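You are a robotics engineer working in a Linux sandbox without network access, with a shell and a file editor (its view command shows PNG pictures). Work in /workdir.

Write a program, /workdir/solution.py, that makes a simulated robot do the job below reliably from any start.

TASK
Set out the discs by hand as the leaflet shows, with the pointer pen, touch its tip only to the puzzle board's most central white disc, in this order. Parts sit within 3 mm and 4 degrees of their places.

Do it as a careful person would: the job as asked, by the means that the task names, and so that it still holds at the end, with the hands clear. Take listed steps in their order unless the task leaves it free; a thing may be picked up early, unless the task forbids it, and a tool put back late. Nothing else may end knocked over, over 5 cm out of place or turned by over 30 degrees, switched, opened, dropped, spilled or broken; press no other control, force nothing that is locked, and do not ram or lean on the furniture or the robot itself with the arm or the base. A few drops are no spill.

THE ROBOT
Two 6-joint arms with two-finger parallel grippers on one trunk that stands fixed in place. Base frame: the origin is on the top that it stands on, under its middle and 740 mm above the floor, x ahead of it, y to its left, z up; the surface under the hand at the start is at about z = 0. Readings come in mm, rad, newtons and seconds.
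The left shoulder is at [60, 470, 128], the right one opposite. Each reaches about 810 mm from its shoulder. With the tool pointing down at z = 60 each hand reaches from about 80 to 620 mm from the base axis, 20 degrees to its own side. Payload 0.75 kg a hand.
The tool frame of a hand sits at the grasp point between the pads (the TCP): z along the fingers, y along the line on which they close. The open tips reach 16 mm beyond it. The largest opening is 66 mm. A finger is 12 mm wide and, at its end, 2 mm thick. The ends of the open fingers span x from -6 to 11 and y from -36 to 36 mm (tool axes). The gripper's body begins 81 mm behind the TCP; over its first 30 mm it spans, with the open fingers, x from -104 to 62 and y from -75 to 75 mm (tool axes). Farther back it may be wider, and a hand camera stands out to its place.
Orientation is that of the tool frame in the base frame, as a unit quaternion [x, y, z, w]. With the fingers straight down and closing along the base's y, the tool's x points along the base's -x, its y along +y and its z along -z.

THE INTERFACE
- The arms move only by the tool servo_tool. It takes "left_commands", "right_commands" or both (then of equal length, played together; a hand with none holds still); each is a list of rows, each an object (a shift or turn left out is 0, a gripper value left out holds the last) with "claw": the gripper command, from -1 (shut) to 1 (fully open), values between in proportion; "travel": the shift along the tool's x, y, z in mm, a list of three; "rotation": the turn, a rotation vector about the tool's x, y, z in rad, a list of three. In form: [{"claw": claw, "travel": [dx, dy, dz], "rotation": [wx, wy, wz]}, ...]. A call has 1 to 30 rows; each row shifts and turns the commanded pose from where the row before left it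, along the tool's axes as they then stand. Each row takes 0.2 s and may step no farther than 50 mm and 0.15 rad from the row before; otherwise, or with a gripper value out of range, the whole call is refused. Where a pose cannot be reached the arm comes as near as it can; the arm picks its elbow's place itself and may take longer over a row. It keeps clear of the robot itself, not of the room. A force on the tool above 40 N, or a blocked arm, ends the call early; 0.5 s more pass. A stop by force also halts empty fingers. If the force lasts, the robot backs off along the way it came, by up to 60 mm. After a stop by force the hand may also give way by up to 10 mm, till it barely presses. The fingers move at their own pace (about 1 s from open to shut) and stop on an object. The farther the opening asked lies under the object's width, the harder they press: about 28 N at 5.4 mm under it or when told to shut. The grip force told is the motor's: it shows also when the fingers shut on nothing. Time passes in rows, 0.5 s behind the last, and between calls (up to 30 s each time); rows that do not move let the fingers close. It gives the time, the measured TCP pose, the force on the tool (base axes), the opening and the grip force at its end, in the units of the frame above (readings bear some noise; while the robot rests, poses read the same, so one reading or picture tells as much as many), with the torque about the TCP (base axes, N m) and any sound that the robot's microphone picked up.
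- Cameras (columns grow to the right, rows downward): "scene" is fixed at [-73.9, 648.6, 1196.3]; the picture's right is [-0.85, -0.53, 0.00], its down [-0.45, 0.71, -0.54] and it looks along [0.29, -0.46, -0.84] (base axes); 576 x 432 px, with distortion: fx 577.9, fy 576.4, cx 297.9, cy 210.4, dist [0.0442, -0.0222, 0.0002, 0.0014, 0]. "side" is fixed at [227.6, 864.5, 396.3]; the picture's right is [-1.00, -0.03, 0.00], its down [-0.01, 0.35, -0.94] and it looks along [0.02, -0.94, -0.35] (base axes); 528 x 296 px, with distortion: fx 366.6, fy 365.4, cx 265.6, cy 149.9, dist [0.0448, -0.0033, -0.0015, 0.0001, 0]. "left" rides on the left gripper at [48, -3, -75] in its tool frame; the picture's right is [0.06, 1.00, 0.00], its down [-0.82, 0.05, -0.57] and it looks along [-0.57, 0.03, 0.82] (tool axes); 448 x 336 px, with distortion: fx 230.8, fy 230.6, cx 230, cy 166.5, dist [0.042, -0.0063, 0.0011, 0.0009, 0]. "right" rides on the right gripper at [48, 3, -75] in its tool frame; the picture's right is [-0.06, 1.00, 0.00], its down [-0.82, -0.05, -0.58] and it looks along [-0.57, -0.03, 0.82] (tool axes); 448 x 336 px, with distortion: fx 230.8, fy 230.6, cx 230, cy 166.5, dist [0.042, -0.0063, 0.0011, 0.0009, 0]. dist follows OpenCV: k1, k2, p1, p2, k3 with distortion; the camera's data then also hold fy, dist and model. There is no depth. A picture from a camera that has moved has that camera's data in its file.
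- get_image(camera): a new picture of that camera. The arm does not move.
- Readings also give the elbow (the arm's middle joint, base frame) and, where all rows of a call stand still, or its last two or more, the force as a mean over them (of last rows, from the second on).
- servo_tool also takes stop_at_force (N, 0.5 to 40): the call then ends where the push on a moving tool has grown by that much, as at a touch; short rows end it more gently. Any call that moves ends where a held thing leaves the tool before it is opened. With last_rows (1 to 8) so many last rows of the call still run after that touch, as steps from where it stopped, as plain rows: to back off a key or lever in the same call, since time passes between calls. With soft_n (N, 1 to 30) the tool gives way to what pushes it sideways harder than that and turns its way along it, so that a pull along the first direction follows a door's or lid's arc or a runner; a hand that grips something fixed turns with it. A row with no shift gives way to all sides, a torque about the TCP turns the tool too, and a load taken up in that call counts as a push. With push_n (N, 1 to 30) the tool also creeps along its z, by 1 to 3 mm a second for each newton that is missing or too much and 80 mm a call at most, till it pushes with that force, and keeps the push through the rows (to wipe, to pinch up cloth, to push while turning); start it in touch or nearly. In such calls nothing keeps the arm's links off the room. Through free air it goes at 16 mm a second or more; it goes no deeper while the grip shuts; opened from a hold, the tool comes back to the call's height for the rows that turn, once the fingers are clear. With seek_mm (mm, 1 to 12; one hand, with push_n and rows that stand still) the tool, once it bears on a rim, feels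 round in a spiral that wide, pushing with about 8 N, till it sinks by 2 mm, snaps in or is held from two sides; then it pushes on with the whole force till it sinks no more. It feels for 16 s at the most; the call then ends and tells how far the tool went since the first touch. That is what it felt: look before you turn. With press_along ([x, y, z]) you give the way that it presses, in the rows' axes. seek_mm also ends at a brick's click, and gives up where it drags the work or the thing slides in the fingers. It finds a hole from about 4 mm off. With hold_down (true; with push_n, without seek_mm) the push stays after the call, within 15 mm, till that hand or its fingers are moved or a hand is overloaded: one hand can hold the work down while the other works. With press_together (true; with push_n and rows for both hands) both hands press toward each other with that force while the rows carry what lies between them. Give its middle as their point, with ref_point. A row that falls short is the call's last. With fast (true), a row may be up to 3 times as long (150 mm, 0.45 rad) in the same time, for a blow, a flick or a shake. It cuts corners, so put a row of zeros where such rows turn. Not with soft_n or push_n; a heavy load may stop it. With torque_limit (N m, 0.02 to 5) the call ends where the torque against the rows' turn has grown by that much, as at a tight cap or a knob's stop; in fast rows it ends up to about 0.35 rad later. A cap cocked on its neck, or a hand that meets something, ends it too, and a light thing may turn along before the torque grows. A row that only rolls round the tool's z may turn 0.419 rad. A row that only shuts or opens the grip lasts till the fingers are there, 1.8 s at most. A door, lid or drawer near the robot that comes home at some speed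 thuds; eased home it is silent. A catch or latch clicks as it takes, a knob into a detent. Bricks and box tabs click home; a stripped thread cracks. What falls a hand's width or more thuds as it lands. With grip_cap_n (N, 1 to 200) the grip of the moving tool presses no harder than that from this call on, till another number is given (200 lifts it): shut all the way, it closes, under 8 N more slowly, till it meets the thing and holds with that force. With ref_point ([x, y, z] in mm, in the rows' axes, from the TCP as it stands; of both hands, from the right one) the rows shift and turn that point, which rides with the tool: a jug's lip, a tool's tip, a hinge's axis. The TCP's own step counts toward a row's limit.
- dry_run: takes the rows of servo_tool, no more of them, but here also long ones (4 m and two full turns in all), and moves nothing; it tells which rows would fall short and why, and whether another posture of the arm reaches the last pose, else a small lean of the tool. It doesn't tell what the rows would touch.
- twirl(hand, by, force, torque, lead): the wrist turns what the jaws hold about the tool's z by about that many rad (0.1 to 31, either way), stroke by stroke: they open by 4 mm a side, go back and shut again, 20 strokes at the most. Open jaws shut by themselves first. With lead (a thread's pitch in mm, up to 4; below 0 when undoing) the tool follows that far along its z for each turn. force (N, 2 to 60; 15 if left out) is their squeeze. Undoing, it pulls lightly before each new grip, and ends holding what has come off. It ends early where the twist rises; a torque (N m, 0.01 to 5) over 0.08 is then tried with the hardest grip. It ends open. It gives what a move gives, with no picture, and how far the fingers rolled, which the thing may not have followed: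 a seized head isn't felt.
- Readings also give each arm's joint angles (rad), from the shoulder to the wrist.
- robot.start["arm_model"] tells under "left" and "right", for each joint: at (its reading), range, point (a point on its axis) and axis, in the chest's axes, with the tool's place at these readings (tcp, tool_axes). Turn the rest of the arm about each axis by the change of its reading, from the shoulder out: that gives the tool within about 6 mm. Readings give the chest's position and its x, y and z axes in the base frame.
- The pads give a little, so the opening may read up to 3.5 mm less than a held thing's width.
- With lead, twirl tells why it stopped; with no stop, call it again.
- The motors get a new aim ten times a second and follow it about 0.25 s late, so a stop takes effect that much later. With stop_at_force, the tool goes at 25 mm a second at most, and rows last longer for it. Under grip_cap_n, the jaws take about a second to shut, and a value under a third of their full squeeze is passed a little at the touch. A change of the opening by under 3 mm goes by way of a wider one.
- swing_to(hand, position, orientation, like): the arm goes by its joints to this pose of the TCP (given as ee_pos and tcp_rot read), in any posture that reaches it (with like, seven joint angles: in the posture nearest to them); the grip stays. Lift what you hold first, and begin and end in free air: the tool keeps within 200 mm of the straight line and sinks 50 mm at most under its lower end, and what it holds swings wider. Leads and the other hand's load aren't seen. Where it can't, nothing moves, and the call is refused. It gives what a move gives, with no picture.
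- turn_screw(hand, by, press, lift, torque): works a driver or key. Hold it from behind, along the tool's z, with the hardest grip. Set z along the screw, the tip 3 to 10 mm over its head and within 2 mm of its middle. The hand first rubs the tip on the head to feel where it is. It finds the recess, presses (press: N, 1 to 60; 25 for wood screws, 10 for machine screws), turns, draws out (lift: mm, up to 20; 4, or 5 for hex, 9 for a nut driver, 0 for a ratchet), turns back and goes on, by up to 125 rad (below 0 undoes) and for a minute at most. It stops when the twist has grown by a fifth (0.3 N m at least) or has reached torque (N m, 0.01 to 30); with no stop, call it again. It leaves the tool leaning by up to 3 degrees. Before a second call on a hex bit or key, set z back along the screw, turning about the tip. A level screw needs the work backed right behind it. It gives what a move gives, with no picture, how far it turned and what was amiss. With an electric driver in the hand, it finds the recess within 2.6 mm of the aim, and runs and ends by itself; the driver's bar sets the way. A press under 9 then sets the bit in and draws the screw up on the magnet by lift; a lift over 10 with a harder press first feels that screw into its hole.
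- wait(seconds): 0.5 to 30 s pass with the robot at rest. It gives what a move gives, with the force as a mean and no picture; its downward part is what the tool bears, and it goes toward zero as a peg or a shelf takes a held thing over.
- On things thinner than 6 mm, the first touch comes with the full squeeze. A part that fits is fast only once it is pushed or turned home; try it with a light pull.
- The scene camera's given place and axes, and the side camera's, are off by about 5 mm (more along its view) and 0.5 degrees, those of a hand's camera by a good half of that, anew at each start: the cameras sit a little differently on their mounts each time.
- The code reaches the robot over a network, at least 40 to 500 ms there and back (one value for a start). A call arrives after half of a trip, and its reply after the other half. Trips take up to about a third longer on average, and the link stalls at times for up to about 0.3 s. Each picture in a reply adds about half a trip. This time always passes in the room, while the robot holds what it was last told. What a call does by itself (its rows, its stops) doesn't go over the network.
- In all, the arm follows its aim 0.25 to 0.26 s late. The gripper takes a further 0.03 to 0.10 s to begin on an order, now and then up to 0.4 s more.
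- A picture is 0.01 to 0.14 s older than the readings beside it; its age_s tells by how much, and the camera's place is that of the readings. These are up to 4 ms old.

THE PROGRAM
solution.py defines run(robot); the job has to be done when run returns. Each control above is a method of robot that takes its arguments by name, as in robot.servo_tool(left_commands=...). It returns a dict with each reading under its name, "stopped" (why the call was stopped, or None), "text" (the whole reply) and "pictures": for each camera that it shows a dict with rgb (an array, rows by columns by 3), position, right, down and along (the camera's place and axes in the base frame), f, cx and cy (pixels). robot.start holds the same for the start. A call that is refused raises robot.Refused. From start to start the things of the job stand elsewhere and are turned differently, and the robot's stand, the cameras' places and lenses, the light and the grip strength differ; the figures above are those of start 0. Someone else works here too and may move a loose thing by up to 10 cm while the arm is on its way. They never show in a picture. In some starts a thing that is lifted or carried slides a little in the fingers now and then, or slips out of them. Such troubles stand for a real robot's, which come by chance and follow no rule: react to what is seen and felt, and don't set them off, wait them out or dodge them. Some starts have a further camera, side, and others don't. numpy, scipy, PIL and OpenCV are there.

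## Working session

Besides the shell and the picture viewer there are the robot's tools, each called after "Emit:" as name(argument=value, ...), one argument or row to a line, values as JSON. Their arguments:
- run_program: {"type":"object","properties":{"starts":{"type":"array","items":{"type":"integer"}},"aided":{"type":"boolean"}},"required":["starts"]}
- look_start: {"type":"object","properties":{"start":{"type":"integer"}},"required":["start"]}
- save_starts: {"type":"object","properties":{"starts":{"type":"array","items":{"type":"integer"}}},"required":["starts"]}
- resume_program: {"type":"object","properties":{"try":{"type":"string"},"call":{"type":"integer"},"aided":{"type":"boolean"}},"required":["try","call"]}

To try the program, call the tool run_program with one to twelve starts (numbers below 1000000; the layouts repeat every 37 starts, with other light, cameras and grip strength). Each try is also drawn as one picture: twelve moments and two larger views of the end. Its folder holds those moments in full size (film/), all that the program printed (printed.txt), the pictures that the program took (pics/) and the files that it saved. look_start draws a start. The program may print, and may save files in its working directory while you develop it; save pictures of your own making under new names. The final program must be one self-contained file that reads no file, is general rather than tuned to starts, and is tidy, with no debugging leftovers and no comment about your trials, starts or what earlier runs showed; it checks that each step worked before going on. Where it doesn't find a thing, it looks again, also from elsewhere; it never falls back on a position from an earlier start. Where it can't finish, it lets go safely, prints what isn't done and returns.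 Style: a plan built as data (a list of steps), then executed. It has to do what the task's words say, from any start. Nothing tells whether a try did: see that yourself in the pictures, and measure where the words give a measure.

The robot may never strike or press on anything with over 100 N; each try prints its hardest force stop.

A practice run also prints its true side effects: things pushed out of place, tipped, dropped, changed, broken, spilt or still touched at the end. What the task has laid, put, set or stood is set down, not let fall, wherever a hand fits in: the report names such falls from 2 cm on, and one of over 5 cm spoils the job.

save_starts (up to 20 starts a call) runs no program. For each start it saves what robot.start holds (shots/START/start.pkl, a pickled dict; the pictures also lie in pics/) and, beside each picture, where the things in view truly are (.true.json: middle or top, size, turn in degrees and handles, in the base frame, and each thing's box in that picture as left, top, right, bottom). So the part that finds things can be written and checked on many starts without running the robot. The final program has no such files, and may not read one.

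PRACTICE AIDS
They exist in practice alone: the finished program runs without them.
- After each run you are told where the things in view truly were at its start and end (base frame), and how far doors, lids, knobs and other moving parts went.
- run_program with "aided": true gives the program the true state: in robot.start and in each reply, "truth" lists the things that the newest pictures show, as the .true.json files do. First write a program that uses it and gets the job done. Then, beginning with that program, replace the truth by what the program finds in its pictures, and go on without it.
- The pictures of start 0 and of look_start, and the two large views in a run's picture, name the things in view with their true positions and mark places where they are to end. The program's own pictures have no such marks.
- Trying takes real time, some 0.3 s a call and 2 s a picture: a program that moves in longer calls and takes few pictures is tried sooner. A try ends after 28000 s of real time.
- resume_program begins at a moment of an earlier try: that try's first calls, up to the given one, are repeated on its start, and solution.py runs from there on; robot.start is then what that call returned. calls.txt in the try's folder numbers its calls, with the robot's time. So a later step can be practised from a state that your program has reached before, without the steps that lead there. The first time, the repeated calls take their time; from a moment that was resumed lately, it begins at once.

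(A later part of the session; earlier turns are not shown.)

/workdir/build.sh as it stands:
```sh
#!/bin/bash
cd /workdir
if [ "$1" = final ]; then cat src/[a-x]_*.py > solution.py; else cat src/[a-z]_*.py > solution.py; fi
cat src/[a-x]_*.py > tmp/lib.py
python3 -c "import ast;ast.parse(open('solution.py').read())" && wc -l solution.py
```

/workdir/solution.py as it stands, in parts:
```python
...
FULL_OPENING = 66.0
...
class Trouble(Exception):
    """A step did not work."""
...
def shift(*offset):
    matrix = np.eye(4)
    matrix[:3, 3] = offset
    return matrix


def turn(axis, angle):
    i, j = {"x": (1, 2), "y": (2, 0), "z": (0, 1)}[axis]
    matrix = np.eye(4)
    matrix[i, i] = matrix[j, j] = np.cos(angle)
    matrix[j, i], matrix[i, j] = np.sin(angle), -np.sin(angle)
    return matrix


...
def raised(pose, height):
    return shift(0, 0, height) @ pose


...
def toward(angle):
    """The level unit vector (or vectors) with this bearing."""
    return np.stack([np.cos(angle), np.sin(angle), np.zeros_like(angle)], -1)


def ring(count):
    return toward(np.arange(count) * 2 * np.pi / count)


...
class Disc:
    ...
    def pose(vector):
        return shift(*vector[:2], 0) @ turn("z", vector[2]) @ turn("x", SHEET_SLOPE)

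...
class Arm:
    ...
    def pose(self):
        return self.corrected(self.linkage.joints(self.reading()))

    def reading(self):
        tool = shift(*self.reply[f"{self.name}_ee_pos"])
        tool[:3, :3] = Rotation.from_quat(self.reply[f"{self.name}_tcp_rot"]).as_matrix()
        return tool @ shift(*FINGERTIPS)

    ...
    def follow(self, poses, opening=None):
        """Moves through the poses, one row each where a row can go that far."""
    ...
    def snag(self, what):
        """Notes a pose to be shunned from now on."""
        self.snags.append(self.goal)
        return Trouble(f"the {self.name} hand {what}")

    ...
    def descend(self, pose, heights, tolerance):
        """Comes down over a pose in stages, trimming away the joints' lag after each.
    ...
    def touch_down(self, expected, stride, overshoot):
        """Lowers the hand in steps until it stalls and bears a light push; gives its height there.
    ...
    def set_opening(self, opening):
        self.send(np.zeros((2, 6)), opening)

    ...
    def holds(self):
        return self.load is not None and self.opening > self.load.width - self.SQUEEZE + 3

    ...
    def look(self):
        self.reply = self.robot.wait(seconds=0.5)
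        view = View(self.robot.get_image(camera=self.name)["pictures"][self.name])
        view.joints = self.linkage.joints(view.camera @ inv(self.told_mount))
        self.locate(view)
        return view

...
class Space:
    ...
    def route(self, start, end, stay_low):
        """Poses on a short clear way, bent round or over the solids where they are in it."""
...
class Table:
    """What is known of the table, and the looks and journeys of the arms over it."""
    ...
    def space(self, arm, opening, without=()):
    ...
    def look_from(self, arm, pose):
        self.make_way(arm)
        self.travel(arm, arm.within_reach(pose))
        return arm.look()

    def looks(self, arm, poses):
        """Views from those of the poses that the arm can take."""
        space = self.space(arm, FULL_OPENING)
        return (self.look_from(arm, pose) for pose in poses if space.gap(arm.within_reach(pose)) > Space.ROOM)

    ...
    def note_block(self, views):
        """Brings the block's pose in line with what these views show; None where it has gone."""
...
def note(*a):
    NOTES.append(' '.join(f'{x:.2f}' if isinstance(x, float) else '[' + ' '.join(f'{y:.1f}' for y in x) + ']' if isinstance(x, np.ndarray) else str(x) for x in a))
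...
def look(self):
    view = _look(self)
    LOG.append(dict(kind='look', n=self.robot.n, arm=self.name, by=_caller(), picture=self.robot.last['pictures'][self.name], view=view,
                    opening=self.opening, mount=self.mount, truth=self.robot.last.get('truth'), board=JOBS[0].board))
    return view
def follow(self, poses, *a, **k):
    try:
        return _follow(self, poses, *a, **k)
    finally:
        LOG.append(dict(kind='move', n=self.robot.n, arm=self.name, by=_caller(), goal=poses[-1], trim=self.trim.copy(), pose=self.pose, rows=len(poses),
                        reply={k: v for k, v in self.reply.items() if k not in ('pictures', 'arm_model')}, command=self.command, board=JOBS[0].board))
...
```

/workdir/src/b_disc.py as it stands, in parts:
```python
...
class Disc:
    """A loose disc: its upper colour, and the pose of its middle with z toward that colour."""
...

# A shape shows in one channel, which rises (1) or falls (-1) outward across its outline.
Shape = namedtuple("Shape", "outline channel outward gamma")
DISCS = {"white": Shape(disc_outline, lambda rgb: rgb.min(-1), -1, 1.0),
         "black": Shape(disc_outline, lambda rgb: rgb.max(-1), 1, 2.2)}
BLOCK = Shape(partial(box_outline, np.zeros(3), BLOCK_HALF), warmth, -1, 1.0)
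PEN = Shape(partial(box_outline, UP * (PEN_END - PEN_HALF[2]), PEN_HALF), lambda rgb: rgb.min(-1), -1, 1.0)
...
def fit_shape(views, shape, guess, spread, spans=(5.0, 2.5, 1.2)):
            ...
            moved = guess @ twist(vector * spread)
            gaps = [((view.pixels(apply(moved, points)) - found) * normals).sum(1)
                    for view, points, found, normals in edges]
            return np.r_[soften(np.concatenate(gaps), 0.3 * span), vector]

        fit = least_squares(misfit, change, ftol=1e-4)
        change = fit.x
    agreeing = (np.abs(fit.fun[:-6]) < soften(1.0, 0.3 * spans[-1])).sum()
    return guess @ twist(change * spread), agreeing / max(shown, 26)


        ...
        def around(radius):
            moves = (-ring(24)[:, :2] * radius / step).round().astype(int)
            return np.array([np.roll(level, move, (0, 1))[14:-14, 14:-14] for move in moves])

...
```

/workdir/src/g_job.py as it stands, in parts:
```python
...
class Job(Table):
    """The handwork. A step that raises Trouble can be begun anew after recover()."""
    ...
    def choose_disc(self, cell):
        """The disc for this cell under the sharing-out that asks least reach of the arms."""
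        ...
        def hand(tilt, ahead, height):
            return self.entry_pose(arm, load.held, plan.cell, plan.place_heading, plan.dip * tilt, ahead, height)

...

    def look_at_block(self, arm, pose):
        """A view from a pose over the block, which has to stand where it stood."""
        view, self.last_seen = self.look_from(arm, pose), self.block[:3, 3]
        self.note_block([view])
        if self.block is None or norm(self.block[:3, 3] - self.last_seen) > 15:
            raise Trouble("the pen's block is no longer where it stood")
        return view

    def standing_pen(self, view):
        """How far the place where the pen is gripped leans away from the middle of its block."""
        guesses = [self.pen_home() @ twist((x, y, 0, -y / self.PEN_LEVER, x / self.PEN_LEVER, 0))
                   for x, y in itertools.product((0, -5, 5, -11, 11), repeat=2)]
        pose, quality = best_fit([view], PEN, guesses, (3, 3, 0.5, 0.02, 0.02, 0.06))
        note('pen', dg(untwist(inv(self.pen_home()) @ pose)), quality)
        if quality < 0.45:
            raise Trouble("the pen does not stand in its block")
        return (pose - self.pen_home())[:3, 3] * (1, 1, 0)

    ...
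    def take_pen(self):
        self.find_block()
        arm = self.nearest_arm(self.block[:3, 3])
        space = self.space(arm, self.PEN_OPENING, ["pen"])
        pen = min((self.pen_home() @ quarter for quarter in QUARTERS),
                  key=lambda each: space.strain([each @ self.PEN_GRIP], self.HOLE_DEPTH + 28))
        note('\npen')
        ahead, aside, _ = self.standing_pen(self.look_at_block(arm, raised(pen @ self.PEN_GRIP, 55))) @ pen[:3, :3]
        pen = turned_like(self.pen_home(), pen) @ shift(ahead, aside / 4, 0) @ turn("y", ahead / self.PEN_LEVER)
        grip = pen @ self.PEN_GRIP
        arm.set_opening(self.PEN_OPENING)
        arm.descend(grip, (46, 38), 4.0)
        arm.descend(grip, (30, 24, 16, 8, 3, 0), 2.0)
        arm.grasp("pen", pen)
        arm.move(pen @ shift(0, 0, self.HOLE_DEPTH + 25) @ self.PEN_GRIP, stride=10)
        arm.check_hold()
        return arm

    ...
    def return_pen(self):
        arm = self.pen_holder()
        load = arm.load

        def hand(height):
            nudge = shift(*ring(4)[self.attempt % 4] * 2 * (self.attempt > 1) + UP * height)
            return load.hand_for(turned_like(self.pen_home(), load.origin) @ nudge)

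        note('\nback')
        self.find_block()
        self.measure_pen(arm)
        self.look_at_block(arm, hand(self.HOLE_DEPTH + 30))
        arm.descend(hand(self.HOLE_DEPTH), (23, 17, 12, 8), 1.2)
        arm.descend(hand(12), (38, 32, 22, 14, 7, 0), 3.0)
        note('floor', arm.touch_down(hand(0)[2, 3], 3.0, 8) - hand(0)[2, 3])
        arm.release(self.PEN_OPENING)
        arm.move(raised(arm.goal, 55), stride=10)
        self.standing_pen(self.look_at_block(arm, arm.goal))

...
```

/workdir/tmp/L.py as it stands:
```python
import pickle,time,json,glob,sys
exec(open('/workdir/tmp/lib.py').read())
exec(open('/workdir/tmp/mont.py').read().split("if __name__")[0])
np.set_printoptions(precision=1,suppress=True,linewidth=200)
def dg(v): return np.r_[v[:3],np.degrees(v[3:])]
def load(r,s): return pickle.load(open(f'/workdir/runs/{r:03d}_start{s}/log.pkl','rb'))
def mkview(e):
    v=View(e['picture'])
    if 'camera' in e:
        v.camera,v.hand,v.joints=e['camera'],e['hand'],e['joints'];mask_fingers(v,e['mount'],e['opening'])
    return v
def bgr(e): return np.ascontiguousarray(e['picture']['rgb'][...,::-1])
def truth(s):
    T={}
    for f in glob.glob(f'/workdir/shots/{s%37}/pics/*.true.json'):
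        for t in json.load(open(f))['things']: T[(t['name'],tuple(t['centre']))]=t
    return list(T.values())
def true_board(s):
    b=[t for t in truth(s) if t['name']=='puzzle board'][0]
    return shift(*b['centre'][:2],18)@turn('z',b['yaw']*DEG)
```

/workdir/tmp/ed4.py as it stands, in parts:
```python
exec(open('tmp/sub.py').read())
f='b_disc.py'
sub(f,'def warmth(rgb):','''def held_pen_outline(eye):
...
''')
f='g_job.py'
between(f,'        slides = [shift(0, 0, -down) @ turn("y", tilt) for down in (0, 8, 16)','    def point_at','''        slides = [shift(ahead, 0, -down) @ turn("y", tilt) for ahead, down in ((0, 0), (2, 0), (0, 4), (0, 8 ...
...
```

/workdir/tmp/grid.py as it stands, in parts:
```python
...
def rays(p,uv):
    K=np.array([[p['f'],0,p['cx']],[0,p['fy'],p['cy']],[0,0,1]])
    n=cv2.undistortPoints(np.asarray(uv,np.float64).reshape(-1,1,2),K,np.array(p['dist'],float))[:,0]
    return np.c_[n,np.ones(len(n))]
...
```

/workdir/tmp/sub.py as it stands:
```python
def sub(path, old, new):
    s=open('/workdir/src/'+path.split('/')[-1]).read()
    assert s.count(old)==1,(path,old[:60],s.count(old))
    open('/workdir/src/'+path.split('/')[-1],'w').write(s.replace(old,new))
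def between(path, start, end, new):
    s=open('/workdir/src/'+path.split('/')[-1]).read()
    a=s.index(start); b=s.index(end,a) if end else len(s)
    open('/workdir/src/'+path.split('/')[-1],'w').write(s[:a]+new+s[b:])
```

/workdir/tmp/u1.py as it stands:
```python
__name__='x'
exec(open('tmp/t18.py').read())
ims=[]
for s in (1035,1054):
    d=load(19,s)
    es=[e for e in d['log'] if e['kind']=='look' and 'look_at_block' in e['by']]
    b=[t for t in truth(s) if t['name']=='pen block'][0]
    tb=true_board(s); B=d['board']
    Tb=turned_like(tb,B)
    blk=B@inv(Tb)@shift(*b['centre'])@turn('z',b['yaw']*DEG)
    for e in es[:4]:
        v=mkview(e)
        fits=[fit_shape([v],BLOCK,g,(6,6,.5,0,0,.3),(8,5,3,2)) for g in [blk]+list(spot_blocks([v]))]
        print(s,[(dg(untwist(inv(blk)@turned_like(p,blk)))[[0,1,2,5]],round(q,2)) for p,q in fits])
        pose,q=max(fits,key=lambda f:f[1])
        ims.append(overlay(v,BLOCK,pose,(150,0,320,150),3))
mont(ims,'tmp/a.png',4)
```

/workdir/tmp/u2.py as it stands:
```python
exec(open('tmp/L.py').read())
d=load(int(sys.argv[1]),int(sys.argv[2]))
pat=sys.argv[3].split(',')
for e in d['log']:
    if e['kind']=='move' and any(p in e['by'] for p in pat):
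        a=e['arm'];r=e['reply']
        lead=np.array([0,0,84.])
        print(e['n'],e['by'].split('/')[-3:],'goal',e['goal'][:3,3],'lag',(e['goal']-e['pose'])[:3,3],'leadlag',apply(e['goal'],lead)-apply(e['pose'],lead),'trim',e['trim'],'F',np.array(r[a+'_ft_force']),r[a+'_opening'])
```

View /workdir/tmp/a.png

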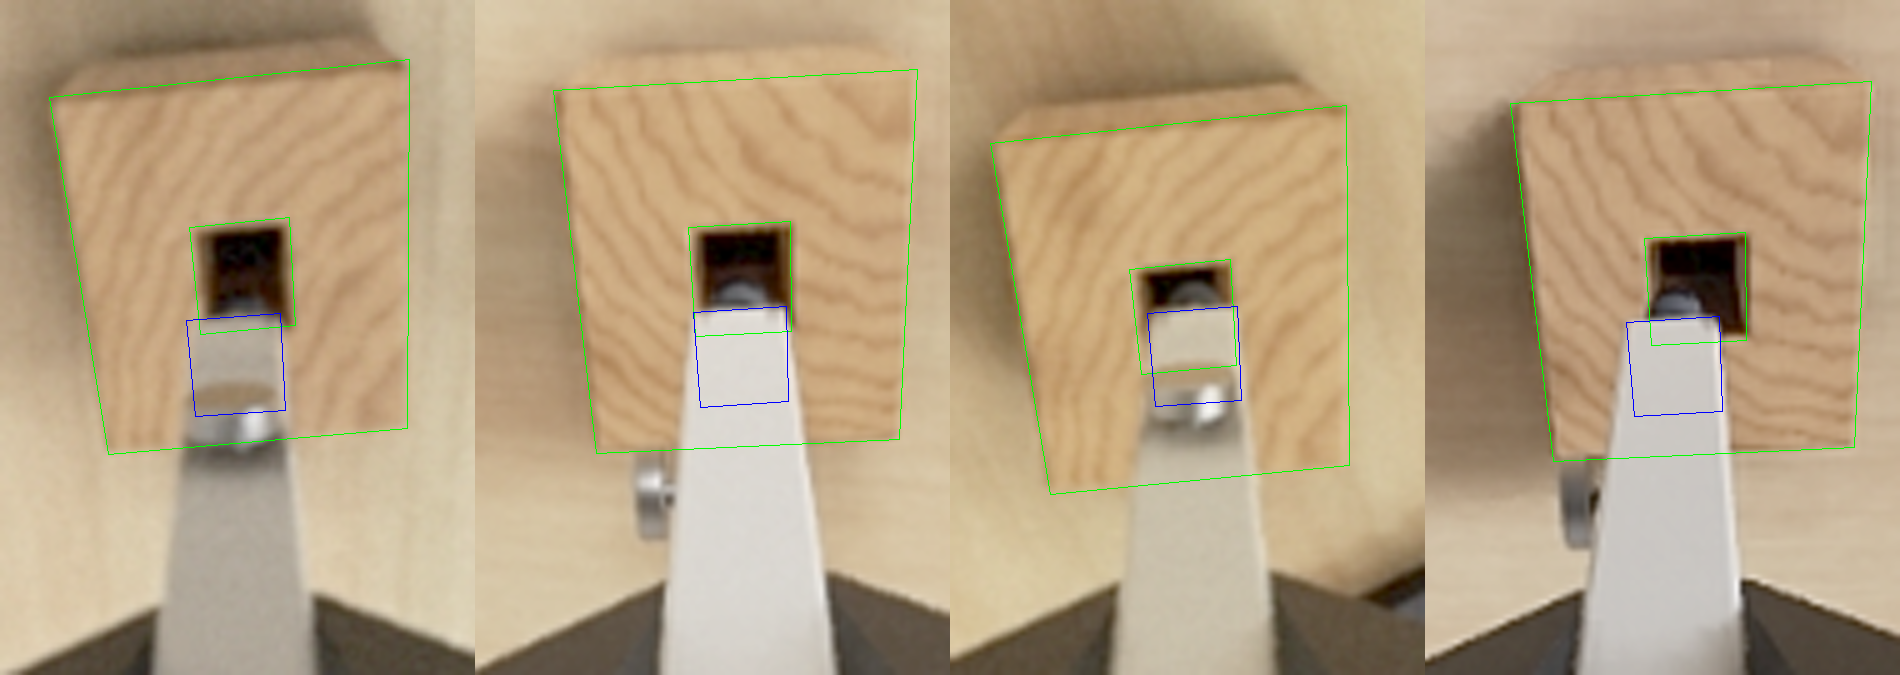

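```bash
cd /workdir && python3 tmp/u2.py 19 1033 return_pen,recover | cut -c1-200 | sed -n 1,22p; grep -l "left the tool" runs/*/printed.txt; ls runs | wc -l; grep -h "Trying" runs/01[5-9]*/printed.txt | sed 's/on [a-f][1-6]//; s/left\|right//; s/white\|black//' | sort | uniq -c | sort -rn
```

```text
165 ['recover'] goal [235.6  64.1  54. ] lag [-1.5  2.3  4.7] leadlag [-2.   3.8  4.8] trim [0. 0. 0.] F [-2.3 -8.  -0.3] 66.0
410 ['measure_pen', 'look_over_board', 'travel'] goal [183.3 -68.  169.6] lag [-0.9  1.4 12.2] leadlag [-0.4  3.9 12.2] trim [0. 0. 0.] F [1.6 6.1 0.7] 10.8
413 ['look_at_block', 'look_from', 'travel'] goal [ 365.7 -243.3  201.5] lag [0.9 3.2 9.8] leadlag [2.9 4.5 9.8] trim [0. 0. 0.] F [3.7 3.1 1.4] 10.8
416 ['return_pen', 'descend'] goal [ 364.9 -244.8  194.5] lag [0.3 1.3 9.6] leadlag [1.9 2.4 9.6] trim [0. 0. 0.] F [4.2 3.9 1.5] 10.8
417 ['return_pen', 'descend'] goal [ 364.9 -244.8  188.5] lag [ 0.1 -0.   2.5] leadlag [2.4 1.3 2.5] trim [1.6 2.  7.7] F [-1.6 -1.5  0.1] 10.8
418 ['return_pen', 'descend'] goal [ 364.9 -244.8  183.5] lag [-2.  -2.4  0.2] leadlag [-0.1 -1.5  0.2] trim [3.6 3.1 9.6] F [0.3 0.3 1.4] 10.8
419 ['return_pen', 'descend'] goal [ 364.9 -244.8  179.5] lag [-3.  -1.8 -0.5] leadlag [-1.4 -0.7 -0.5] trim [3.6 1.9 9.8] F [3.7 3.2 0.8] 10.8
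420 ['return_pen', 'descend'] goal [ 364.9 -244.8  194.5] lag [-0.5 -0.   1.7] leadlag [1.7 1.5 1.7] trim [2.6 1.4 9.4] F [-0.7  0.1 -3.4] 10.8
421 ['return_pen', 'descend'] goal [ 364.9 -244.8  188.5] lag [-1.8 -1.7  0.3] leadlag [-0.2 -0.8  0.3] trim [2.6 1.4 9.4] F [2.2 2.1 0.8] 10.8
422 ['return_pen', 'descend'] goal [ 364.9 -244.8  183.5] lag [-2.  -1.1 -2.6] leadlag [-0.4 -0.2 -2.6] trim [2.4 0.8 9.6] F [2.6 2.  1.2] 10.8
423 ['return_pen', 'descend'] goal [ 364.9 -244.8  179.5] lag [-2.1 -0.9 -0.6] leadlag [-0.6 -0.3 -0.6] trim [2.2 0.7 7.5] F [2.3 2.5 1.5] 10.8
424 ['return_pen', 'descend'] goal [ 364.9 -244.8  169.5] lag [-1.1  0.1  1.1] leadlag [0.4 1.  1.1] trim [1.7 0.5 7.1] F [0.7 0.8 1.6] 10.8
425 ['return_pen', 'descend'] goal [ 364.9 -244.8  163.5] lag [-1.2 -1.2  0.5] leadlag [ 0.3 -0.3  0.5] trim [2.1 1.3 7.9] F [ 0.8 -0.6  1.8] 10.8
426 ['return_pen', 'descend'] goal [ 364.9 -244.8  153.5] lag [-1.4 -1.1  0.4] leadlag [ 0.2 -0.2  0.4] trim [2.4 1.1 8.3] F [0.8 0.  2.7] 11.8
427 ['return_pen', 'descend'] goal [ 364.9 -244.8  145.5] lag [-0.  -0.7 -1.7] leadlag [ 1.9  0.3 -1.7] trim [0. 0. 0.] F [-2.5 -1.2 -0.9] 0.0
429 ['recover'] goal [ 364.9 -244.1  190. ] lag [ 0.2 -0.2 -0.2] leadlag [ 0.5  0.  -0.2] trim [0. 0. 0.] F [-0.7  0.  -2.4] 0.0
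435 ['pen_holder', 'take_pen', 'descend'] goal [ 370.9 -245.1  162. ] lag [2.  1.1 8.1] leadlag [3.8 2.2 8.1] trim [0. 0. 0.] F [-4.4 -3.8 -1.4] 50.0
436 ['pen_holder', 'take_pen', 'descend'] goal [ 370.9 -245.1  154. ] lag [ 0.2 -0.5  1.7] leadlag [1.7 0.4 1.7] trim [1.6 0.9 6.5] F [0.2 0.3 1.6] 50.0
437 ['pen_holder', 'take_pen', 'descend'] goal [ 370.9 -245.1  146. ] lag [ 1.  -0.1 -0.1] leadlag [ 2.5  1.  -0.1] trim [1.7 0.5 7.9] F [0.5 1.  1.4] 50.0
438 ['pen_holder', 'take_pen', 'descend'] goal [ 370.9 -245.1  140. ] lag [-0.  -0.6  0.6] leadlag [1.5 0.5 0.6] trim [2.5 0.4 7.8] F [1.  0.5 1.3] 50.0
439 ['pen_holder', 'take_pen', 'descend'] goal [ 370.9 -245.1  132. ] lag [0.2 0.8 0.2] leadlag [1.9 1.6 0.2] trim [ 2.5 -0.1  8.3] F [0.8 0.5 1.7] 50.0
440 ['pen_holder', 'take_pen', 'descend'] goal [ 370.9 -245.1  124. ] lag [-1.4  0.  -0.6] leadlag [ 0.1  1.1 -0.6] trim [2.7 0.5 8.5] F [ 0.1 -0.2  2.3] 50.0
runs/019_start1033/printed.txt
75
     15 Trying to set a  disc : the  hand has not yet seated the disc.
     12 Trying to put the pen back: the  hand has met something.
      9 Trying to set a  disc : the disc is no longer where it lay.
      7 Trying to set a  disc : no arm can take the disc there.
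      5 Trying to set a  disc : the  hand was stopped (out of reach).
      2 Trying to set a  disc : the  hand has met something.
      1 Trying to take the pen: the pen does not stand in its block.
      1 Trying to put the pen back: the  hand was stopped (stopped in row 2 (right hand): the held thing left the tool; the commanded pose is now the measured one).
```

```bash
cd /workdir && for f in runs/01[679]_*; do echo "$(basename $f) $(grep -E '^(pen|point|back)' $f/notes.txt | grep -oE '(held \[[^]]*\] [0-9.]+|touch [-0-9.]+|floor [-0-9.]+)' | tr '\n' ' ' | sed 's/held //g; s/-0\.0/0/g')"; done | cut -c1-200
```

```text
016_start1010 
017_start1003 [-0.3 0.1 0.0 0.3 -1.4] 0.73 touch 1.21 [2.2 0.0 0.3 -0.1 1.2] 0.73 floor -1.37 
017_start1007 [-0.8 -0.2 -0.1 -0.4 -0.6] 0.88 touch 4.20 [-0.1 -0.1 0 -0.3 0.8] 0.88 floor 2.77 
017_start1011 [2.3 0.1 0.3 0.3 0.1] 1.00 touch -2.43 [-1.6 0 -0.1 -0.2 -0.6] 0.96 floor 0.82 
017_start1012 [-1.6 0.1 -8.1 0.4 -3.6] 0.92 touch -5.64 [0.7 -0.1 -8.0 -0.1 0.1] 0.85 floor -12.06 
017_start1020 [1.3 0.0 0.2 0.1 0.1] 0.92 touch 1.37 [1.0 0 0.2 -0.1 0.4] 0.85 floor -1.92 
017_start1024 [2.0 0.1 0.2 0.4 0.1] 0.96 touch -0.73 [-0.5 0.0 0 0.1 -0.1] 0.96 floor -0.52 
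017_start1030 [1.7 0.1 0.1 0.9 -0.4] 0.96 touch -1.57 [-1.0 0 -0.2 0.0 -0.4] 0.93 floor 0.35 
017_start1031 [1.4 0.1 0.2 1.0 -0.1] 0.92 touch -1.99 [-1.4 -0.1 -0.1 -0.3 -0.5] 0.92 floor 01 
017_start1032 [0.3 0.1 0.1 0.8 0.0] 0.92 touch -0.21 [-0.1 -0.1 0.0 -0.2 0] 0.81 floor -0.43 
017_start1034 
019_start1019 [1.5 0.1 0.0 0.1 0.1] 0.81 touch 0.02 [0.1 0.0 0.1 -0.4 0.1] 0.69 floor -0.83 
019_start1021 [3.1 0.1 0.5 0.9 1.4] 0.78 touch 0.17 [-1.4 -0.1 -0.2 -0.2 -1.0] 0.74 floor -1.10 
019_start1023 [0.8 0.0 0.3 0.2 -0.2] 0.88 touch 1.12 [1.0 0.1 -0.1 -0.2 0.2] 0.66 floor -1.53 
019_start1025 [0.9 0.2 0 0.4 0.3] 0.88 touch -0.39 [-0.1 0 -0.1 -0.3 0] 0.84 floor -0.45 
019_start1026 [2.9 0.1 -3.0 0.1 0.7] 1.00 touch -1.66 [-0.7 0 -0.3 -0.2 -0.2] 0.97 floor -1.64 
019_start1027 [3.6 -0.2 -3.5 -0.8 0.7] 0.75 touch -4.06 [-0.3 0.0 -0.2 -0.1 0.5] 0.81 floor -1.00 
019_start1028 [0.2 0.1 0.3 0.3 -0.3] 0.83 touch 1.03 [0.7 -0.2 0.4 -0.1 0.4] 0.86 floor -1.08 
019_start1029 [2.4 0.2 0.8 0.4 0.2] 0.88 touch -1.85 [-0.7 0.0 -0.4 0.0 -0.2] 0.87 floor -0.93 
019_start1033 [1.8 -0.1 0.3 -0.2 0.3] 0.90 touch -1.43 [-0.1 0.1 -4.1 0.8 0] 1.00 [1.0 0.0 0.4 -0.4 -0.4] 0.84 floor 1.80 
019_start1035 [-0.4 -0.1 -0.1 0.2 0.3] 0.88 touch -1.68 [-0.1 0.0 -4.0 0.8 -0.1] 0.94 [0.1 0.1 0 0.4 0.6] 0.88 floor 06 
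019_start1036 [1.0 0.0 0 0.1 0.2] 0.88 touch 0.47 [-0.3 -0.1 -0.4 -0.7 0.7] 0.85 floor 1.01 
019_start1054 [1.5 -0.2 0.2 -0.7 0.2] 0.97 touch 0.30 [0.1 0 0.1 0.2 0.0] 1.00 [1.8 0.1 -3.6 0.6 1.6] 0.87 [0.6 -0.1 0.2 0.3 3.0] 0.76 [-0.5 0 -0.1 0.1 1.7] 0.78 [-1.6 0.0 -0.5 -0.2 -0.3] 0.82 floor -grep: runs/016_start1010/notes.txt: No such file or directory
```

```bash
cd /workdir && git -C . status >/dev/null 2>&1; mkdir -p tmp/bak19 && cp src/* tmp/bak19/ && cat > tmp/e1.py <<'EOF'
exec(open('tmp/sub.py').read())
sub('b_disc.py','''# A shape shows in one channel, which rises (1) or falls (-1) outward across its outline.
Shape = namedtuple("Shape", "outline channel outward gamma")''','''# A shape shows in one channel, which rises (1) or falls (-1) outward across its outline.
# A fit is marked down where the views show fewer than enough points of the outline.
Shape = namedtuple("Shape", "outline channel outward gamma enough", defaults=[26])''')
sub('b_disc.py','warmth, -1, 1.0)','warmth, -1, 1.0, 58)')
sub('b_disc.py','max(shown, 26)','max(shown, shape.enough)')
between('g_job.py','    def look_at_block','    def standing_pen','''    def check_block(self, view):
        """Renews the block's pose from a view over the place where it stood."""
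        self.last_seen = self.block[:3, 3]
        self.note_block([view])
        if self.block is None or norm(self.block[:3, 3] - self.last_seen) > 15:
            raise Trouble("the pen's block is no longer where it stood")

''')
sub('g_job.py','''from the middle of its block."""
''','''from the middle of its block."""
        self.check_block(view)
''')
sub('g_job.py','self.standing_pen(self.look_at_block(arm, raised(pen @ self.PEN_GRIP, 55)))','self.standing_pen(self.look_from(arm, raised(pen @ self.PEN_GRIP, 55)))')
sub('g_job.py','self.standing_pen(self.look_at_block(arm, arm.goal))','self.standing_pen(self.look_from(arm, arm.goal))')
sub('g_job.py','''        self.look_at_block(arm, hand(self.HOLE_DEPTH + 30))
        arm.descend(hand(self.HOLE_DEPTH), (23, 17, 12, 8), 1.2)
        arm.descend(hand(12), (38, 32, 22, 14, 7, 0), 3.0)
        note('floor', arm.touch_down(hand(0)[2, 3], 3.0, 8) - hand(0)[2, 3])
''','''        self.check_block(self.look_from(arm, hand(self.HOLE_DEPTH + 30)))
        arm.descend(hand(self.HOLE_DEPTH), (23, 17, 12, 8), 2.0)
        self.check_block(arm.look())
        arm.descend(hand(0), (50, 44, 38, 33), 0.9)
        arm.descend(hand(0), (27, 22, 17, 10), 3.0)
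        arm.touch_down(hand(0)[2, 3], 3.0, 8)
        note('floor', arm.pose[2, 3] - hand(0)[2, 3])
''')
sub('g_job.py','ring(4)[self.attempt % 4] * 2 * (self.attempt > 1)','ring(4)[self.attempt % 4] * 1.3 * (self.attempt > 1)')
EOF
python3 tmp/e1.py && cat > src/z_fault.py <<'EOF'


# ---- fault injection (development only)
FAULTS = {'drop', 'disc', 'block', 'board', 'pen'}
_travel, _set_disc, _take_pen, _run2, _recover = Table.travel, Job.set_disc, Job.take_pen, run, Job.recover
STATE = dict(k=0, pending=None)
def slip(arm):
    w = arm.load.width
    arm.set_opening(w + 5)
    arm.set_opening(w - arm.SQUEEZE)
    arm.command, arm.goal, arm.trim = arm.reading(), arm.pose, np.zeros(3)
    raise arm.snag('INJECTED slip at ' + str(arm.pose[:3, 3].round()))
def travel(self, arm, pose, opening=FULL_OPENING):
    rng = STATE['rng']
    if arm.load and STATE['pending'] == ('pen' if arm.load.thing == 'pen' else 'drop'):
        if STATE.setdefault('skip', rng.integers(4) * (arm.load.thing == 'pen')) > 0:
            STATE['skip'] -= 1
        else:
            STATE['pending'] = None; del STATE['skip']
            arm.trim = np.zeros(3)
            poses = self.space(arm, arm.opening).route(arm.goal, pose, stay_low=True)
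            arm.follow(poses[:1 + rng.integers(len(poses))])
            slip(arm)
    return _travel(self, arm, pose, opening)
def jolt():
    rng = STATE['rng']
    return shift(*toward(rng.uniform(0, 7)) * rng.uniform(30, 100))
def set_disc(self, cell):
    if self.attempt == 0:
        fault = STATE['order'][STATE['k'] % 7] if STATE['k'] < 7 else None
        STATE['k'] += 1
        if fault in FAULTS:
            if fault == 'drop':
                STATE['pending'] = 'drop'
            else:
                j = jolt(); print('INJECTED', fault, j[:2, 3].round())
                if fault == 'board':
                    self.board = j @ self.board @ turn('z', STATE['rng'].uniform(-0.3, 0.3))
                if fault == 'disc':
                    disc = self.choose_disc(cell)
                    self.discs[self.discs.index(disc)] = Disc(disc.colour, j @ disc.pose)
    return _set_disc(self, cell)
def take_pen(self):
    if 'taken' not in STATE:
        STATE['taken'] = True
        if 'pen' in FAULTS:
            STATE['pending'] = 'pen'
        if 'block' in FAULTS:
            j = jolt(); print('INJECTED block', j[:2, 3].round())
            self.block = j @ self.block
    return _take_pen(self)
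def recover(self):
    lost = [arm for arm in self.arms if arm.load and arm.load.thing == 'pen' and not arm.holds()]
    _recover(self)
    if lost and not hasattr(self, 'rescue_pen'):
        arm = lost[0]
        list(self.looks(arm, self.around(arm, self.last_seen, 0, 225, 18, [0, -90, 90]) + self.around(arm, self.last_seen, 60, 190, 8, [60, -60])))
        raise RuntimeError('stop')
Table.travel, Job.set_disc, Job.take_pen, Job.recover = travel, set_disc, take_pen, recover
def run(robot):
    STATE['rng'] = np.random.default_rng(int(abs(robot.start['left_ee_pos'][0] * 10 + robot.start['pictures']['left']['f'] * 100)))
    STATE['order'] = list(STATE['rng'].permutation(['drop', 'drop', 'drop', 'disc', 'board', 'none', 'none']))
    _run2(robot)
EOF
./build.sh && python3 tmp/u1.py | sed 's/array//g; s/np.float64//g' | cut -c1-150; python3 -c "
import solution"
```

```text
1748 solution.py
1035 [(([-1.6,  2.2, -0.2,  0.5]), (0.63)), (([-1.5,  2.2, -0. ,  0.5]), (0.63)), (([10.9,  2.3,  0.1,  0. ]), (0.45)), (([-6.8,  2.1,  0.1,  0.6]), (
1035 [(([-2.4,  1.9, -0.4,  0.5]), (0.69)), (([-2.5,  2. , -0.3,  0.4]), (0.72)), (([15.8,  2. ,  0.2, -0.1]), (0.27)), (([  1.1, -36.9,   0.1,   9.6]
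1035 [(([-1. ,  1.9, -0.2,  0.3]), (0.63)), (([-0.9,  1.9, -0.1,  0.3]), (0.63)), (([11.9,  1.9,  0.1,  0. ]), (0.45)), (([-7.1,  1.8,  0.1,  0.4]), (
1035 [(([-2. ,  1.7, -0.1,  1. ]), (0.77)), (([-2. ,  1.7,  0.1,  1. ]), (0.77)), (([18.2,  1.9,  0.2,  0.5]), (0.31)), (([  3.4,  39.3,   0.2, -13.4]
1054 [(([-0.2, -0.3, -0.2, -0.8]), (0.73)), (([-0.2, -0.2, -0.6, -0.7]), (0.75)), (([12.2, -0.3, -0.5, -0.5]), (0.48)), (([  1.8, -39.4,  -0.6,   7.1]
1054 [(([ 2.1, -0.9, -0.2, -0.4]), (0.74)), (([ 2.1, -0.8, -0.6, -0.4]), (0.73)), (([ 9.1, -0.9, -0.5, -0.4]), (0.52)), (([-5.6, -0.8, -0.6, -0.3]), (
1054 [(([ 2.9, -1.5, -0.2,  0.1]), (0.78)), (([ 2.8, -1.4, -0.6,  0.1]), (0.8)), (([13.6, -1.5, -0.5, -0.2]), (0.47)), (([-3.1, -1.4, -0.5,  0.2]), (0
1054 [(([ 6.3, -2.8, -0.2,  0.1]), (0.64)), (([ 6.2, -2.7, -0.6, -0. ]), (0.62)), (([11.3, -2.7, -0.4,  0.2]), (0.53)), (([-0.7, -2.7, -0.5,  0. ]), (
```

Emit:
run_program(
  starts=[1000,1001,1002,1004,1005,1006],
)

```text
start 1000: the program ran to its end; ended at 624 s after 480 calls; force stops 0; side effects: none; picture: runs/020_start1000/film.png
truly, at the start (base frame, mm): puzzle board middle [302.0, 61.0, 9.0], turned -92.0 degrees; puzzle disc middle [204.0, -187.0, 7.0], turned -88.0 degrees; puzzle disc middle [73.0, 208.0, 7.0], turned -119.0 degrees; puzzle disc middle [251.0, 319.0, 7.0], turned -75.0 degrees; puzzle disc middle [358.0, -351.0, 7.0], turned 107.0 degrees; puzzle disc middle [337.0, 343.0, 7.0], turned 18.0 degrees; puzzle disc middle [341.0, -216.0, 7.0], turned -81.0 degrees; puzzle disc middle [185.0, 488.0, 7.0], turned -29.0 degrees; pointer pen middle [459.0, -271.0, 76.0], turned -92.0 degrees; pen block middle [461.0, -266.0, 29.0], turned -92.0 degrees; leaflet middle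 [634.0, 148.0, 133.0], turned -95.0 degrees
truly, at the end (base frame, mm): puzzle board middle [302.0, 61.0, 9.0], turned -92.0 degrees; puzzle disc middle [330.0, 87.0, 19.0], turned 109.0 degrees; puzzle disc middle [274.0, 35.0, 19.0], turned -65.0 degrees; puzzle disc middle [385.0, 140.0, 19.0], turned -61.0 degrees; puzzle disc middle [272.0, -19.0, 19.0], turned 129.0 degrees; puzzle disc middle [385.0, 85.0, 19.0], turned 42.0 degrees; puzzle disc middle [328.0, 33.0, 19.0], turned -60.0 degrees; puzzle disc middle [276.0, 90.0, 19.0], turned -42.0 degrees; pointer pen middle [200.0, -119.0, 23.0], turned -10.0 degrees; pen block middle [459.0, -266.0, 29.0], turned -92.0 degrees
Trying to set a white disc on b2: the left hand INJECTED slip at [352. 222.  53.].
Trying to set a black disc on c2: the left hand INJECTED slip at [392. 227.  42.].
INJECTED board [70. 68.]
INJECTED disc [60. 47.]
Trying to set a black disc on e4: the right hand INJECTED slip at [ 333. -167.   45.].
INJECTED block [-98.   4.]
Trying to take the pen: the pen's block is no longer where it stood.
Trying to put the pen back: the right hand INJECTED slip at [251. -20. 160.].
p at [251. -20. 160.]
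During handling of the above exception, another exception occurred:
Traceback (most recent call last):
  File "solution.py", line 1675, in run
    _run(spy)
  File "solution.py", line 1628, in run
    undone = execute(job, plan_handwork(job))
  File "solution.py", line 1615, in execute
    job.recover()
  File "solution.py", line 1743, in recover
    raise RuntimeError('stop')
RuntimeError: stop
calls 480 cpu 24

start 1001: the program ran to its end; ended at 678 s after 492 calls; force stops 0; side effects: none; picture: runs/020_start1001/film.png
truly, at the start (base frame, mm): puzzle board middle [390.0, -34.0, 9.0], turned -89.0 degrees; puzzle disc middle [186.0, -265.0, 7.0], turned -94.0 degrees; puzzle disc middle [307.0, 242.0, 7.0], turned 24.0 degrees; puzzle disc middle [371.0, 203.0, 7.0], turned -93.0 degrees; puzzle disc middle [344.0, -384.0, 7.0], turned 72.0 degrees; puzzle disc middle [409.0, 297.0, 7.0], turned -20.0 degrees; puzzle disc middle [288.0, -293.0, 7.0], turned -105.0 degrees; puzzle disc middle [286.0, 367.0, 7.0], turned -162.0 degrees; pointer pen middle [415.0, -276.0, 76.0], turned -92.0 degrees; pen block middle [416.0, -271.0, 29.0], turned -92.0 degrees; leaflet middle [702.0, 7.0, 133.0], turned -92.0 degrees
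truly, at the end (base frame, mm): puzzle board middle [390.0, -35.0, 9.0], turned -89.0 degrees; puzzle disc middle [417.0, -7.0, 19.0], turned -99.0 degrees; puzzle disc middle [363.0, -7.0, 19.0], turned 23.0 degrees; puzzle disc middle [471.0, 48.0, 19.0], turned -47.0 degrees; puzzle disc middle [364.0, -116.0, 19.0], turned 51.0 degrees; puzzle disc middle [472.0, -6.0, 19.0], turned -7.0 degrees; puzzle disc middle [364.0, -62.0, 19.0], turned -90.0 degrees; puzzle disc middle [418.0, -62.0, 19.0], turned -98.0 degrees; pointer pen middle [396.0, -97.0, 31.0], turned 145.0 degrees; pen block middle [414.0, -274.0, 29.0], turned -92.0 degrees; leaflet middle [702.0, 7.0, 133.0], turned -92.0 degrees
INJECTED board [38. 51.]
INJECTED disc [-70. -41.]
Trying to set a black disc on c2: the left hand INJECTED slip at [434. 248.  42.].
Trying to set a black disc on d3: the left hand INJECTED slip at [431.  39.  43.].
Trying to set a black disc on e4: the right hand INJECTED slip at [ 320. -253.   47.].
INJECTED block [ 27. -72.]
Trying to take the pen: the pen's block is no longer where it stood.
Trying to touch the white disc on c3: the right hand INJECTED slip at [ 357. -176.  167.].
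t [ 357. -176.  167.]
During handling of the above exception, another exception occurred:
Traceback (most recent call last):
  File "solution.py", line 1675, in run
    _run(spy)
  File "solution.py", line 1628, in run
    undone = execute(job, plan_handwork(job))
  File "solution.py", line 1615, in execute
    job.recover()
  File "solution.py", line 1743, in recover
    raise RuntimeError('stop')
RuntimeError: stop
calls 492 cpu 22

start 1002: the program ran to its end; ended at 1179 s after 771 calls; force stops 0; side effects: none; picture: runs/020_start1002/film.png
truly, at the start (base frame, mm): puzzle board middle [249.0, 21.0, 9.0], turned -91.0 degrees; puzzle disc middle [164.0, -207.0, 7.0], turned -121.0 degrees; puzzle disc middle [157.0, 261.0, 7.0], turned -123.0 degrees; puzzle disc middle [256.0, 392.0, 7.0], turned -65.0 degrees; puzzle disc middle [206.0, -375.0, 7.0], turned 81.0 degrees; puzzle disc middle [318.0, 286.0, 7.0], turned -125.0 degrees; puzzle disc middle [237.0, -230.0, 7.0], turned 50.0 degrees; puzzle disc middle [12.0, 170.0, 7.0], turned 163.0 degrees; pointer pen middle [356.0, -254.0, 76.0], turned -110.0 degrees; pen block middle [359.0, -249.0, 29.0], turned -110.0 degrees; leaflet middle [599.0, -27.0, 133.0], turned -85.0 degrees
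truly, at the end (base frame, mm): puzzle board middle [249.0, 21.0, 9.0], turned -91.0 degrees; puzzle disc middle [276.0, 47.0, 19.0], turned -144.0 degrees; puzzle disc middle [219.0, -58.0, 19.0], turned 121.0 degrees; puzzle disc middle [331.0, 100.0, 19.0], turned -97.0 degrees; puzzle disc middle [222.0, -4.0, 19.0], turned 89.0 degrees; puzzle disc middle [331.0, 46.0, 19.0], turned -96.0 degrees; puzzle disc middle [274.0, -7.0, 19.0], turned 76.0 degrees; puzzle disc middle [53.0, 108.0, 20.0], turned -93.0 degrees; pointer pen middle [462.0, -151.0, 9.0], turned -153.0 degrees; pen block middle [358.0, -250.0, 29.0], turned -109.0 degrees; leaflet middle [599.0, -27.0, 133.0], turned -85.0 degrees
Trying to set a white disc on c3: the right hand INJECTED slip at [ 179. -170.   40.].
Trying to set a black disc on c2: the left hand INJECTED slip at [322. 245.  37.].
INJECTED disc [ 11. -86.]
Trying to set a black disc on c4: the left hand has missed its grip.
Trying to set a black disc on d4: the left hand INJECTED slip at [63. 88. 40.].
INJECTED board [-10. -44.]
INJECTED block [ 38. -11.]
Trying to take the pen: the pen's block is no longer where it stood.
  [752] look_from/travel/slip/set_opening/send stopped=None ['heard: thud']
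Trying to put the pen back: the right hand INJECTED slip at [ 353. -251.  189.].
t [ 353. -251.  189.]
During handling of the above exception, another exception occurred:
Traceback (most recent call last):
  File "solution.py", line 1675, in run
    _run(spy)
  File "solution.py", line 1628, in run
    undone = execute(job, plan_handwork(job))
  File "solution.py", line 1615, in execute
    job.recover()
  File "solution.py", line 1743, in recover
    raise RuntimeError('stop')
RuntimeError: stop
calls 771 cpu 38

start 1004: the program ran to its end; ended at 757 s after 493 calls; force stops 0; side effects: none; picture: runs/020_start1004/film.png
truly, at the start (base frame, mm): puzzle board middle [393.0, 27.0, 9.0], turned -92.0 degrees; puzzle disc middle [267.0, -235.0, 7.0], turned -112.0 degrees; puzzle disc middle [193.0, 266.0, 7.0], turned 158.0 degrees; puzzle disc middle [440.0, 361.0, 7.0], turned -91.0 degrees; puzzle disc middle [112.0, -160.0, 7.0], turned 167.0 degrees; puzzle disc middle [353.0, 257.0, 7.0], turned 155.0 degrees; puzzle disc middle [456.0, -206.0, 7.0], turned 51.0 degrees; puzzle disc middle [183.0, 414.0, 7.0], turned -148.0 degrees; pointer pen middle [475.0, -302.0, 76.0], turned -69.0 degrees; pen block middle [475.0, -297.0, 29.0], turned -69.0 degrees; leaflet middle [718.0, -15.0, 133.0], turned -89.0 degrees
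truly, at the end (base frame, mm): puzzle board middle [393.0, 27.0, 9.0], turned -92.0 degrees; puzzle disc middle [420.0, 52.0, 19.0], turned 94.0 degrees; puzzle disc middle [193.0, 266.0, 7.0], turned 158.0 degrees; puzzle disc middle [476.0, 106.0, 19.0], turned -46.0 degrees; puzzle disc middle [363.0, -54.0, 19.0], turned 139.0 degrees; puzzle disc middle [474.0, 51.0, 19.0], turned 144.0 degrees; puzzle disc middle [418.0, -2.0, 19.0], turned 130.0 degrees; puzzle disc middle [364.0, 2.0, 19.0], turned -137.0 degrees; pointer pen middle [377.0, -292.0, 6.0], turned -48.0 degrees; pen block middle [474.0, -297.0, 29.0], turned -69.0 degrees; leaflet middle [718.0, -15.0, 133.0], turned -89.0 degrees
Trying to set a white disc on b2: the left hand INJECTED slip at [475. 222.  48.].
Trying to set a white disc on c3: the right hand INJECTED slip at [ 284. -200.   37.].
INJECTED disc [-64. -25.]
Trying to set a black disc on c4: the left hand INJECTED slip at [299. 281.  44.].
INJECTED board [-1. 43.]
INJECTED block [36. 30.]
Trying to take the pen: the pen's block is no longer where it stood.
Trying to touch the white disc on c3: the right hand INJECTED slip at [ 447. -230.  178.].
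t [ 447. -230.  178.]
During handling of the above exception, another exception occurred:
Traceback (most recent call last):
  File "solution.py", line 1675, in run
    _run(spy)
  File "solution.py", line 1628, in run
    undone = execute(job, plan_handwork(job))
  File "solution.py", line 1615, in execute
    job.recover()
  File "solution.py", line 1743, in recover
    raise RuntimeError('stop')
RuntimeError: stop
calls 493 cpu 23

start 1005: the program ran to its end; ended at 712 s after 514 calls; force stops 0; side effects: none; picture: runs/020_start1005/film.png
truly, at the start (base frame, mm): puzzle board middle [343.0, 70.0, 9.0], turned -88.0 degrees; puzzle disc middle [178.0, -183.0, 7.0], turned -87.0 degrees; puzzle disc middle [104.0, 181.0, 7.0], turned -61.0 degrees; puzzle disc middle [401.0, 416.0, 7.0], turned -109.0 degrees; puzzle disc middle [28.0, -115.0, 7.0], turned -92.0 degrees; puzzle disc middle [384.0, 311.0, 7.0], turned 153.0 degrees; puzzle disc middle [274.0, -174.0, 7.0], turned -139.0 degrees; puzzle disc middle [260.0, 339.0, 7.0], turned -45.0 degrees; pointer pen middle [380.0, -266.0, 76.0], turned -116.0 degrees; pen block middle [384.0, -262.0, 29.0], turned -116.0 degrees; leaflet middle [651.0, 35.0, 133.0], turned -88.0 degrees
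truly, at the end (base frame, mm): puzzle board middle [343.0, 70.0, 9.0], turned -88.0 degrees; puzzle disc middle [368.0, 97.0, 19.0], turned -133.0 degrees; puzzle disc middle [372.0, 43.0, 19.0], turned -29.0 degrees; puzzle disc middle [421.0, 154.0, 19.0], turned -91.0 degrees; puzzle disc middle [316.0, 41.0, 19.0], turned -124.0 degrees; puzzle disc middle [423.0, 100.0, 19.0], turned -127.0 degrees; puzzle disc middle [319.0, -12.0, 19.0], turned -130.0 degrees; puzzle disc middle [314.0, 95.0, 19.0], turned 13.0 degrees; pointer pen middle [260.0, -120.0, 9.0], turned 109.0 degrees; pen block middle [383.0, -263.0, 29.0], turned -116.0 degrees; leaflet middle [651.0, 35.0, 133.0], turned -88.0 degrees
Trying to set a white disc on b2: the left hand INJECTED slip at [427. 383.  41.].
Trying to set a white disc on c3: the right hand INJECTED slip at [ 211. -132.   38.].
Trying to set a black disc on c2: the left hand INJECTED slip at [430. 132.  44.].
INJECTED board [33. 51.]
INJECTED disc [-36. -34.]
Trying to set a black disc on d3: the disc is no longer where it lay.
INJECTED block [-73. -48.]
Trying to take the pen: the pen's block is no longer where it stood.
Trying to put the pen back: the right hand INJECTED slip at [ 378. -202.  185.].
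t [ 378. -202.  185.]
During handling of the above exception, another exception occurred:
Traceback (most recent call last):
  File "solution.py", line 1675, in run
    _run(spy)
  File "solution.py", line 1628, in run
    undone = execute(job, plan_handwork(job))
  File "solution.py", line 1615, in execute
    job.recover()
  File "solution.py", line 1743, in recover
    raise RuntimeError('stop')
RuntimeError: stop
calls 514 cpu 25

start 1006: the program ran to its end; ended at 820 s after 472 calls; force stops 0; side effects: none; picture: runs/020_start1006/film.png
truly, at the start (base frame, mm): puzzle board middle [408.0, 33.0, 9.0], turned -90.0 degrees; puzzle disc middle [157.0, -148.0, 7.0], turned -111.0 degrees; puzzle disc middle [164.0, 306.0, 7.0], turned 172.0 degrees; puzzle disc middle [312.0, 253.0, 7.0], turned -97.0 degrees; puzzle disc middle [361.0, -315.0, 7.0], turned 125.0 degrees; puzzle disc middle [476.0, 304.0, 7.0], turned -105.0 degrees; puzzle disc middle [300.0, -198.0, 7.0], turned 61.0 degrees; puzzle disc middle [252.0, 271.0, 7.0], turned 174.0 degrees; pointer pen middle [459.0, -287.0, 76.0], turned -104.0 degrees; pen block middle [462.0, -282.0, 29.0], turned -104.0 degrees; leaflet middle [713.0, 4.0, 133.0], turned -89.0 degrees
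truly, at the end (base frame, mm): puzzle board middle [406.0, 31.0, 9.0], turned -91.0 degrees; puzzle disc middle [433.0, 58.0, 19.0], turned -163.0 degrees; puzzle disc middle [378.0, 4.0, 19.0], turned 172.0 degrees; puzzle disc middle [488.0, 112.0, 19.0], turned -81.0 degrees; puzzle disc middle [432.0, 3.0, 19.0], turned 119.0 degrees; puzzle disc middle [486.0, 58.0, 19.0], turned -126.0 degrees; puzzle disc middle [377.0, -50.0, 19.0], turned 165.0 degrees; puzzle disc middle [378.0, 59.0, 19.0], turned -119.0 degrees; pointer pen middle [316.0, -162.0, 21.0], turned 163.0 degrees; pen block middle [462.0, -282.0, 29.0], turned -104.0 degrees; leaflet middle [713.0, 4.0, 133.0], turned -89.0 degrees
Trying to set a white disc on c3: the right hand INJECTED slip at [259. -57.  43.].
Trying to set a black disc on c4: the left hand INJECTED slip at [353. 142.  43.].
INJECTED board [-53. -56.]
INJECTED disc [ -9. -33.]
Trying to set a black disc on e4: the right hand INJECTED slip at [385. -74.  44.].
INJECTED block [33. 27.]
Trying to take the pen: the pen's block is no longer where it stood.
  [454] look_over_board/travel/slip/set_opening/send stopped=None ['heard: thud']
Trying to touch the white disc on c3: the right hand INJECTED slip at [351. -73. 161.].
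p at [351. -73. 161.]
During handling of the above exception, another exception occurred:
Traceback (most recent call last):
  File "solution.py", line 1675, in run
    _run(spy)
  File "solution.py", line 1628, in run
    undone = execute(job, plan_handwork(job))
  File "solution.py", line 1615, in execute
    job.recover()
  File "solution.py", line 1743, in recover
    raise RuntimeError('stop')
RuntimeError: stop
calls 472 cpu 22
```

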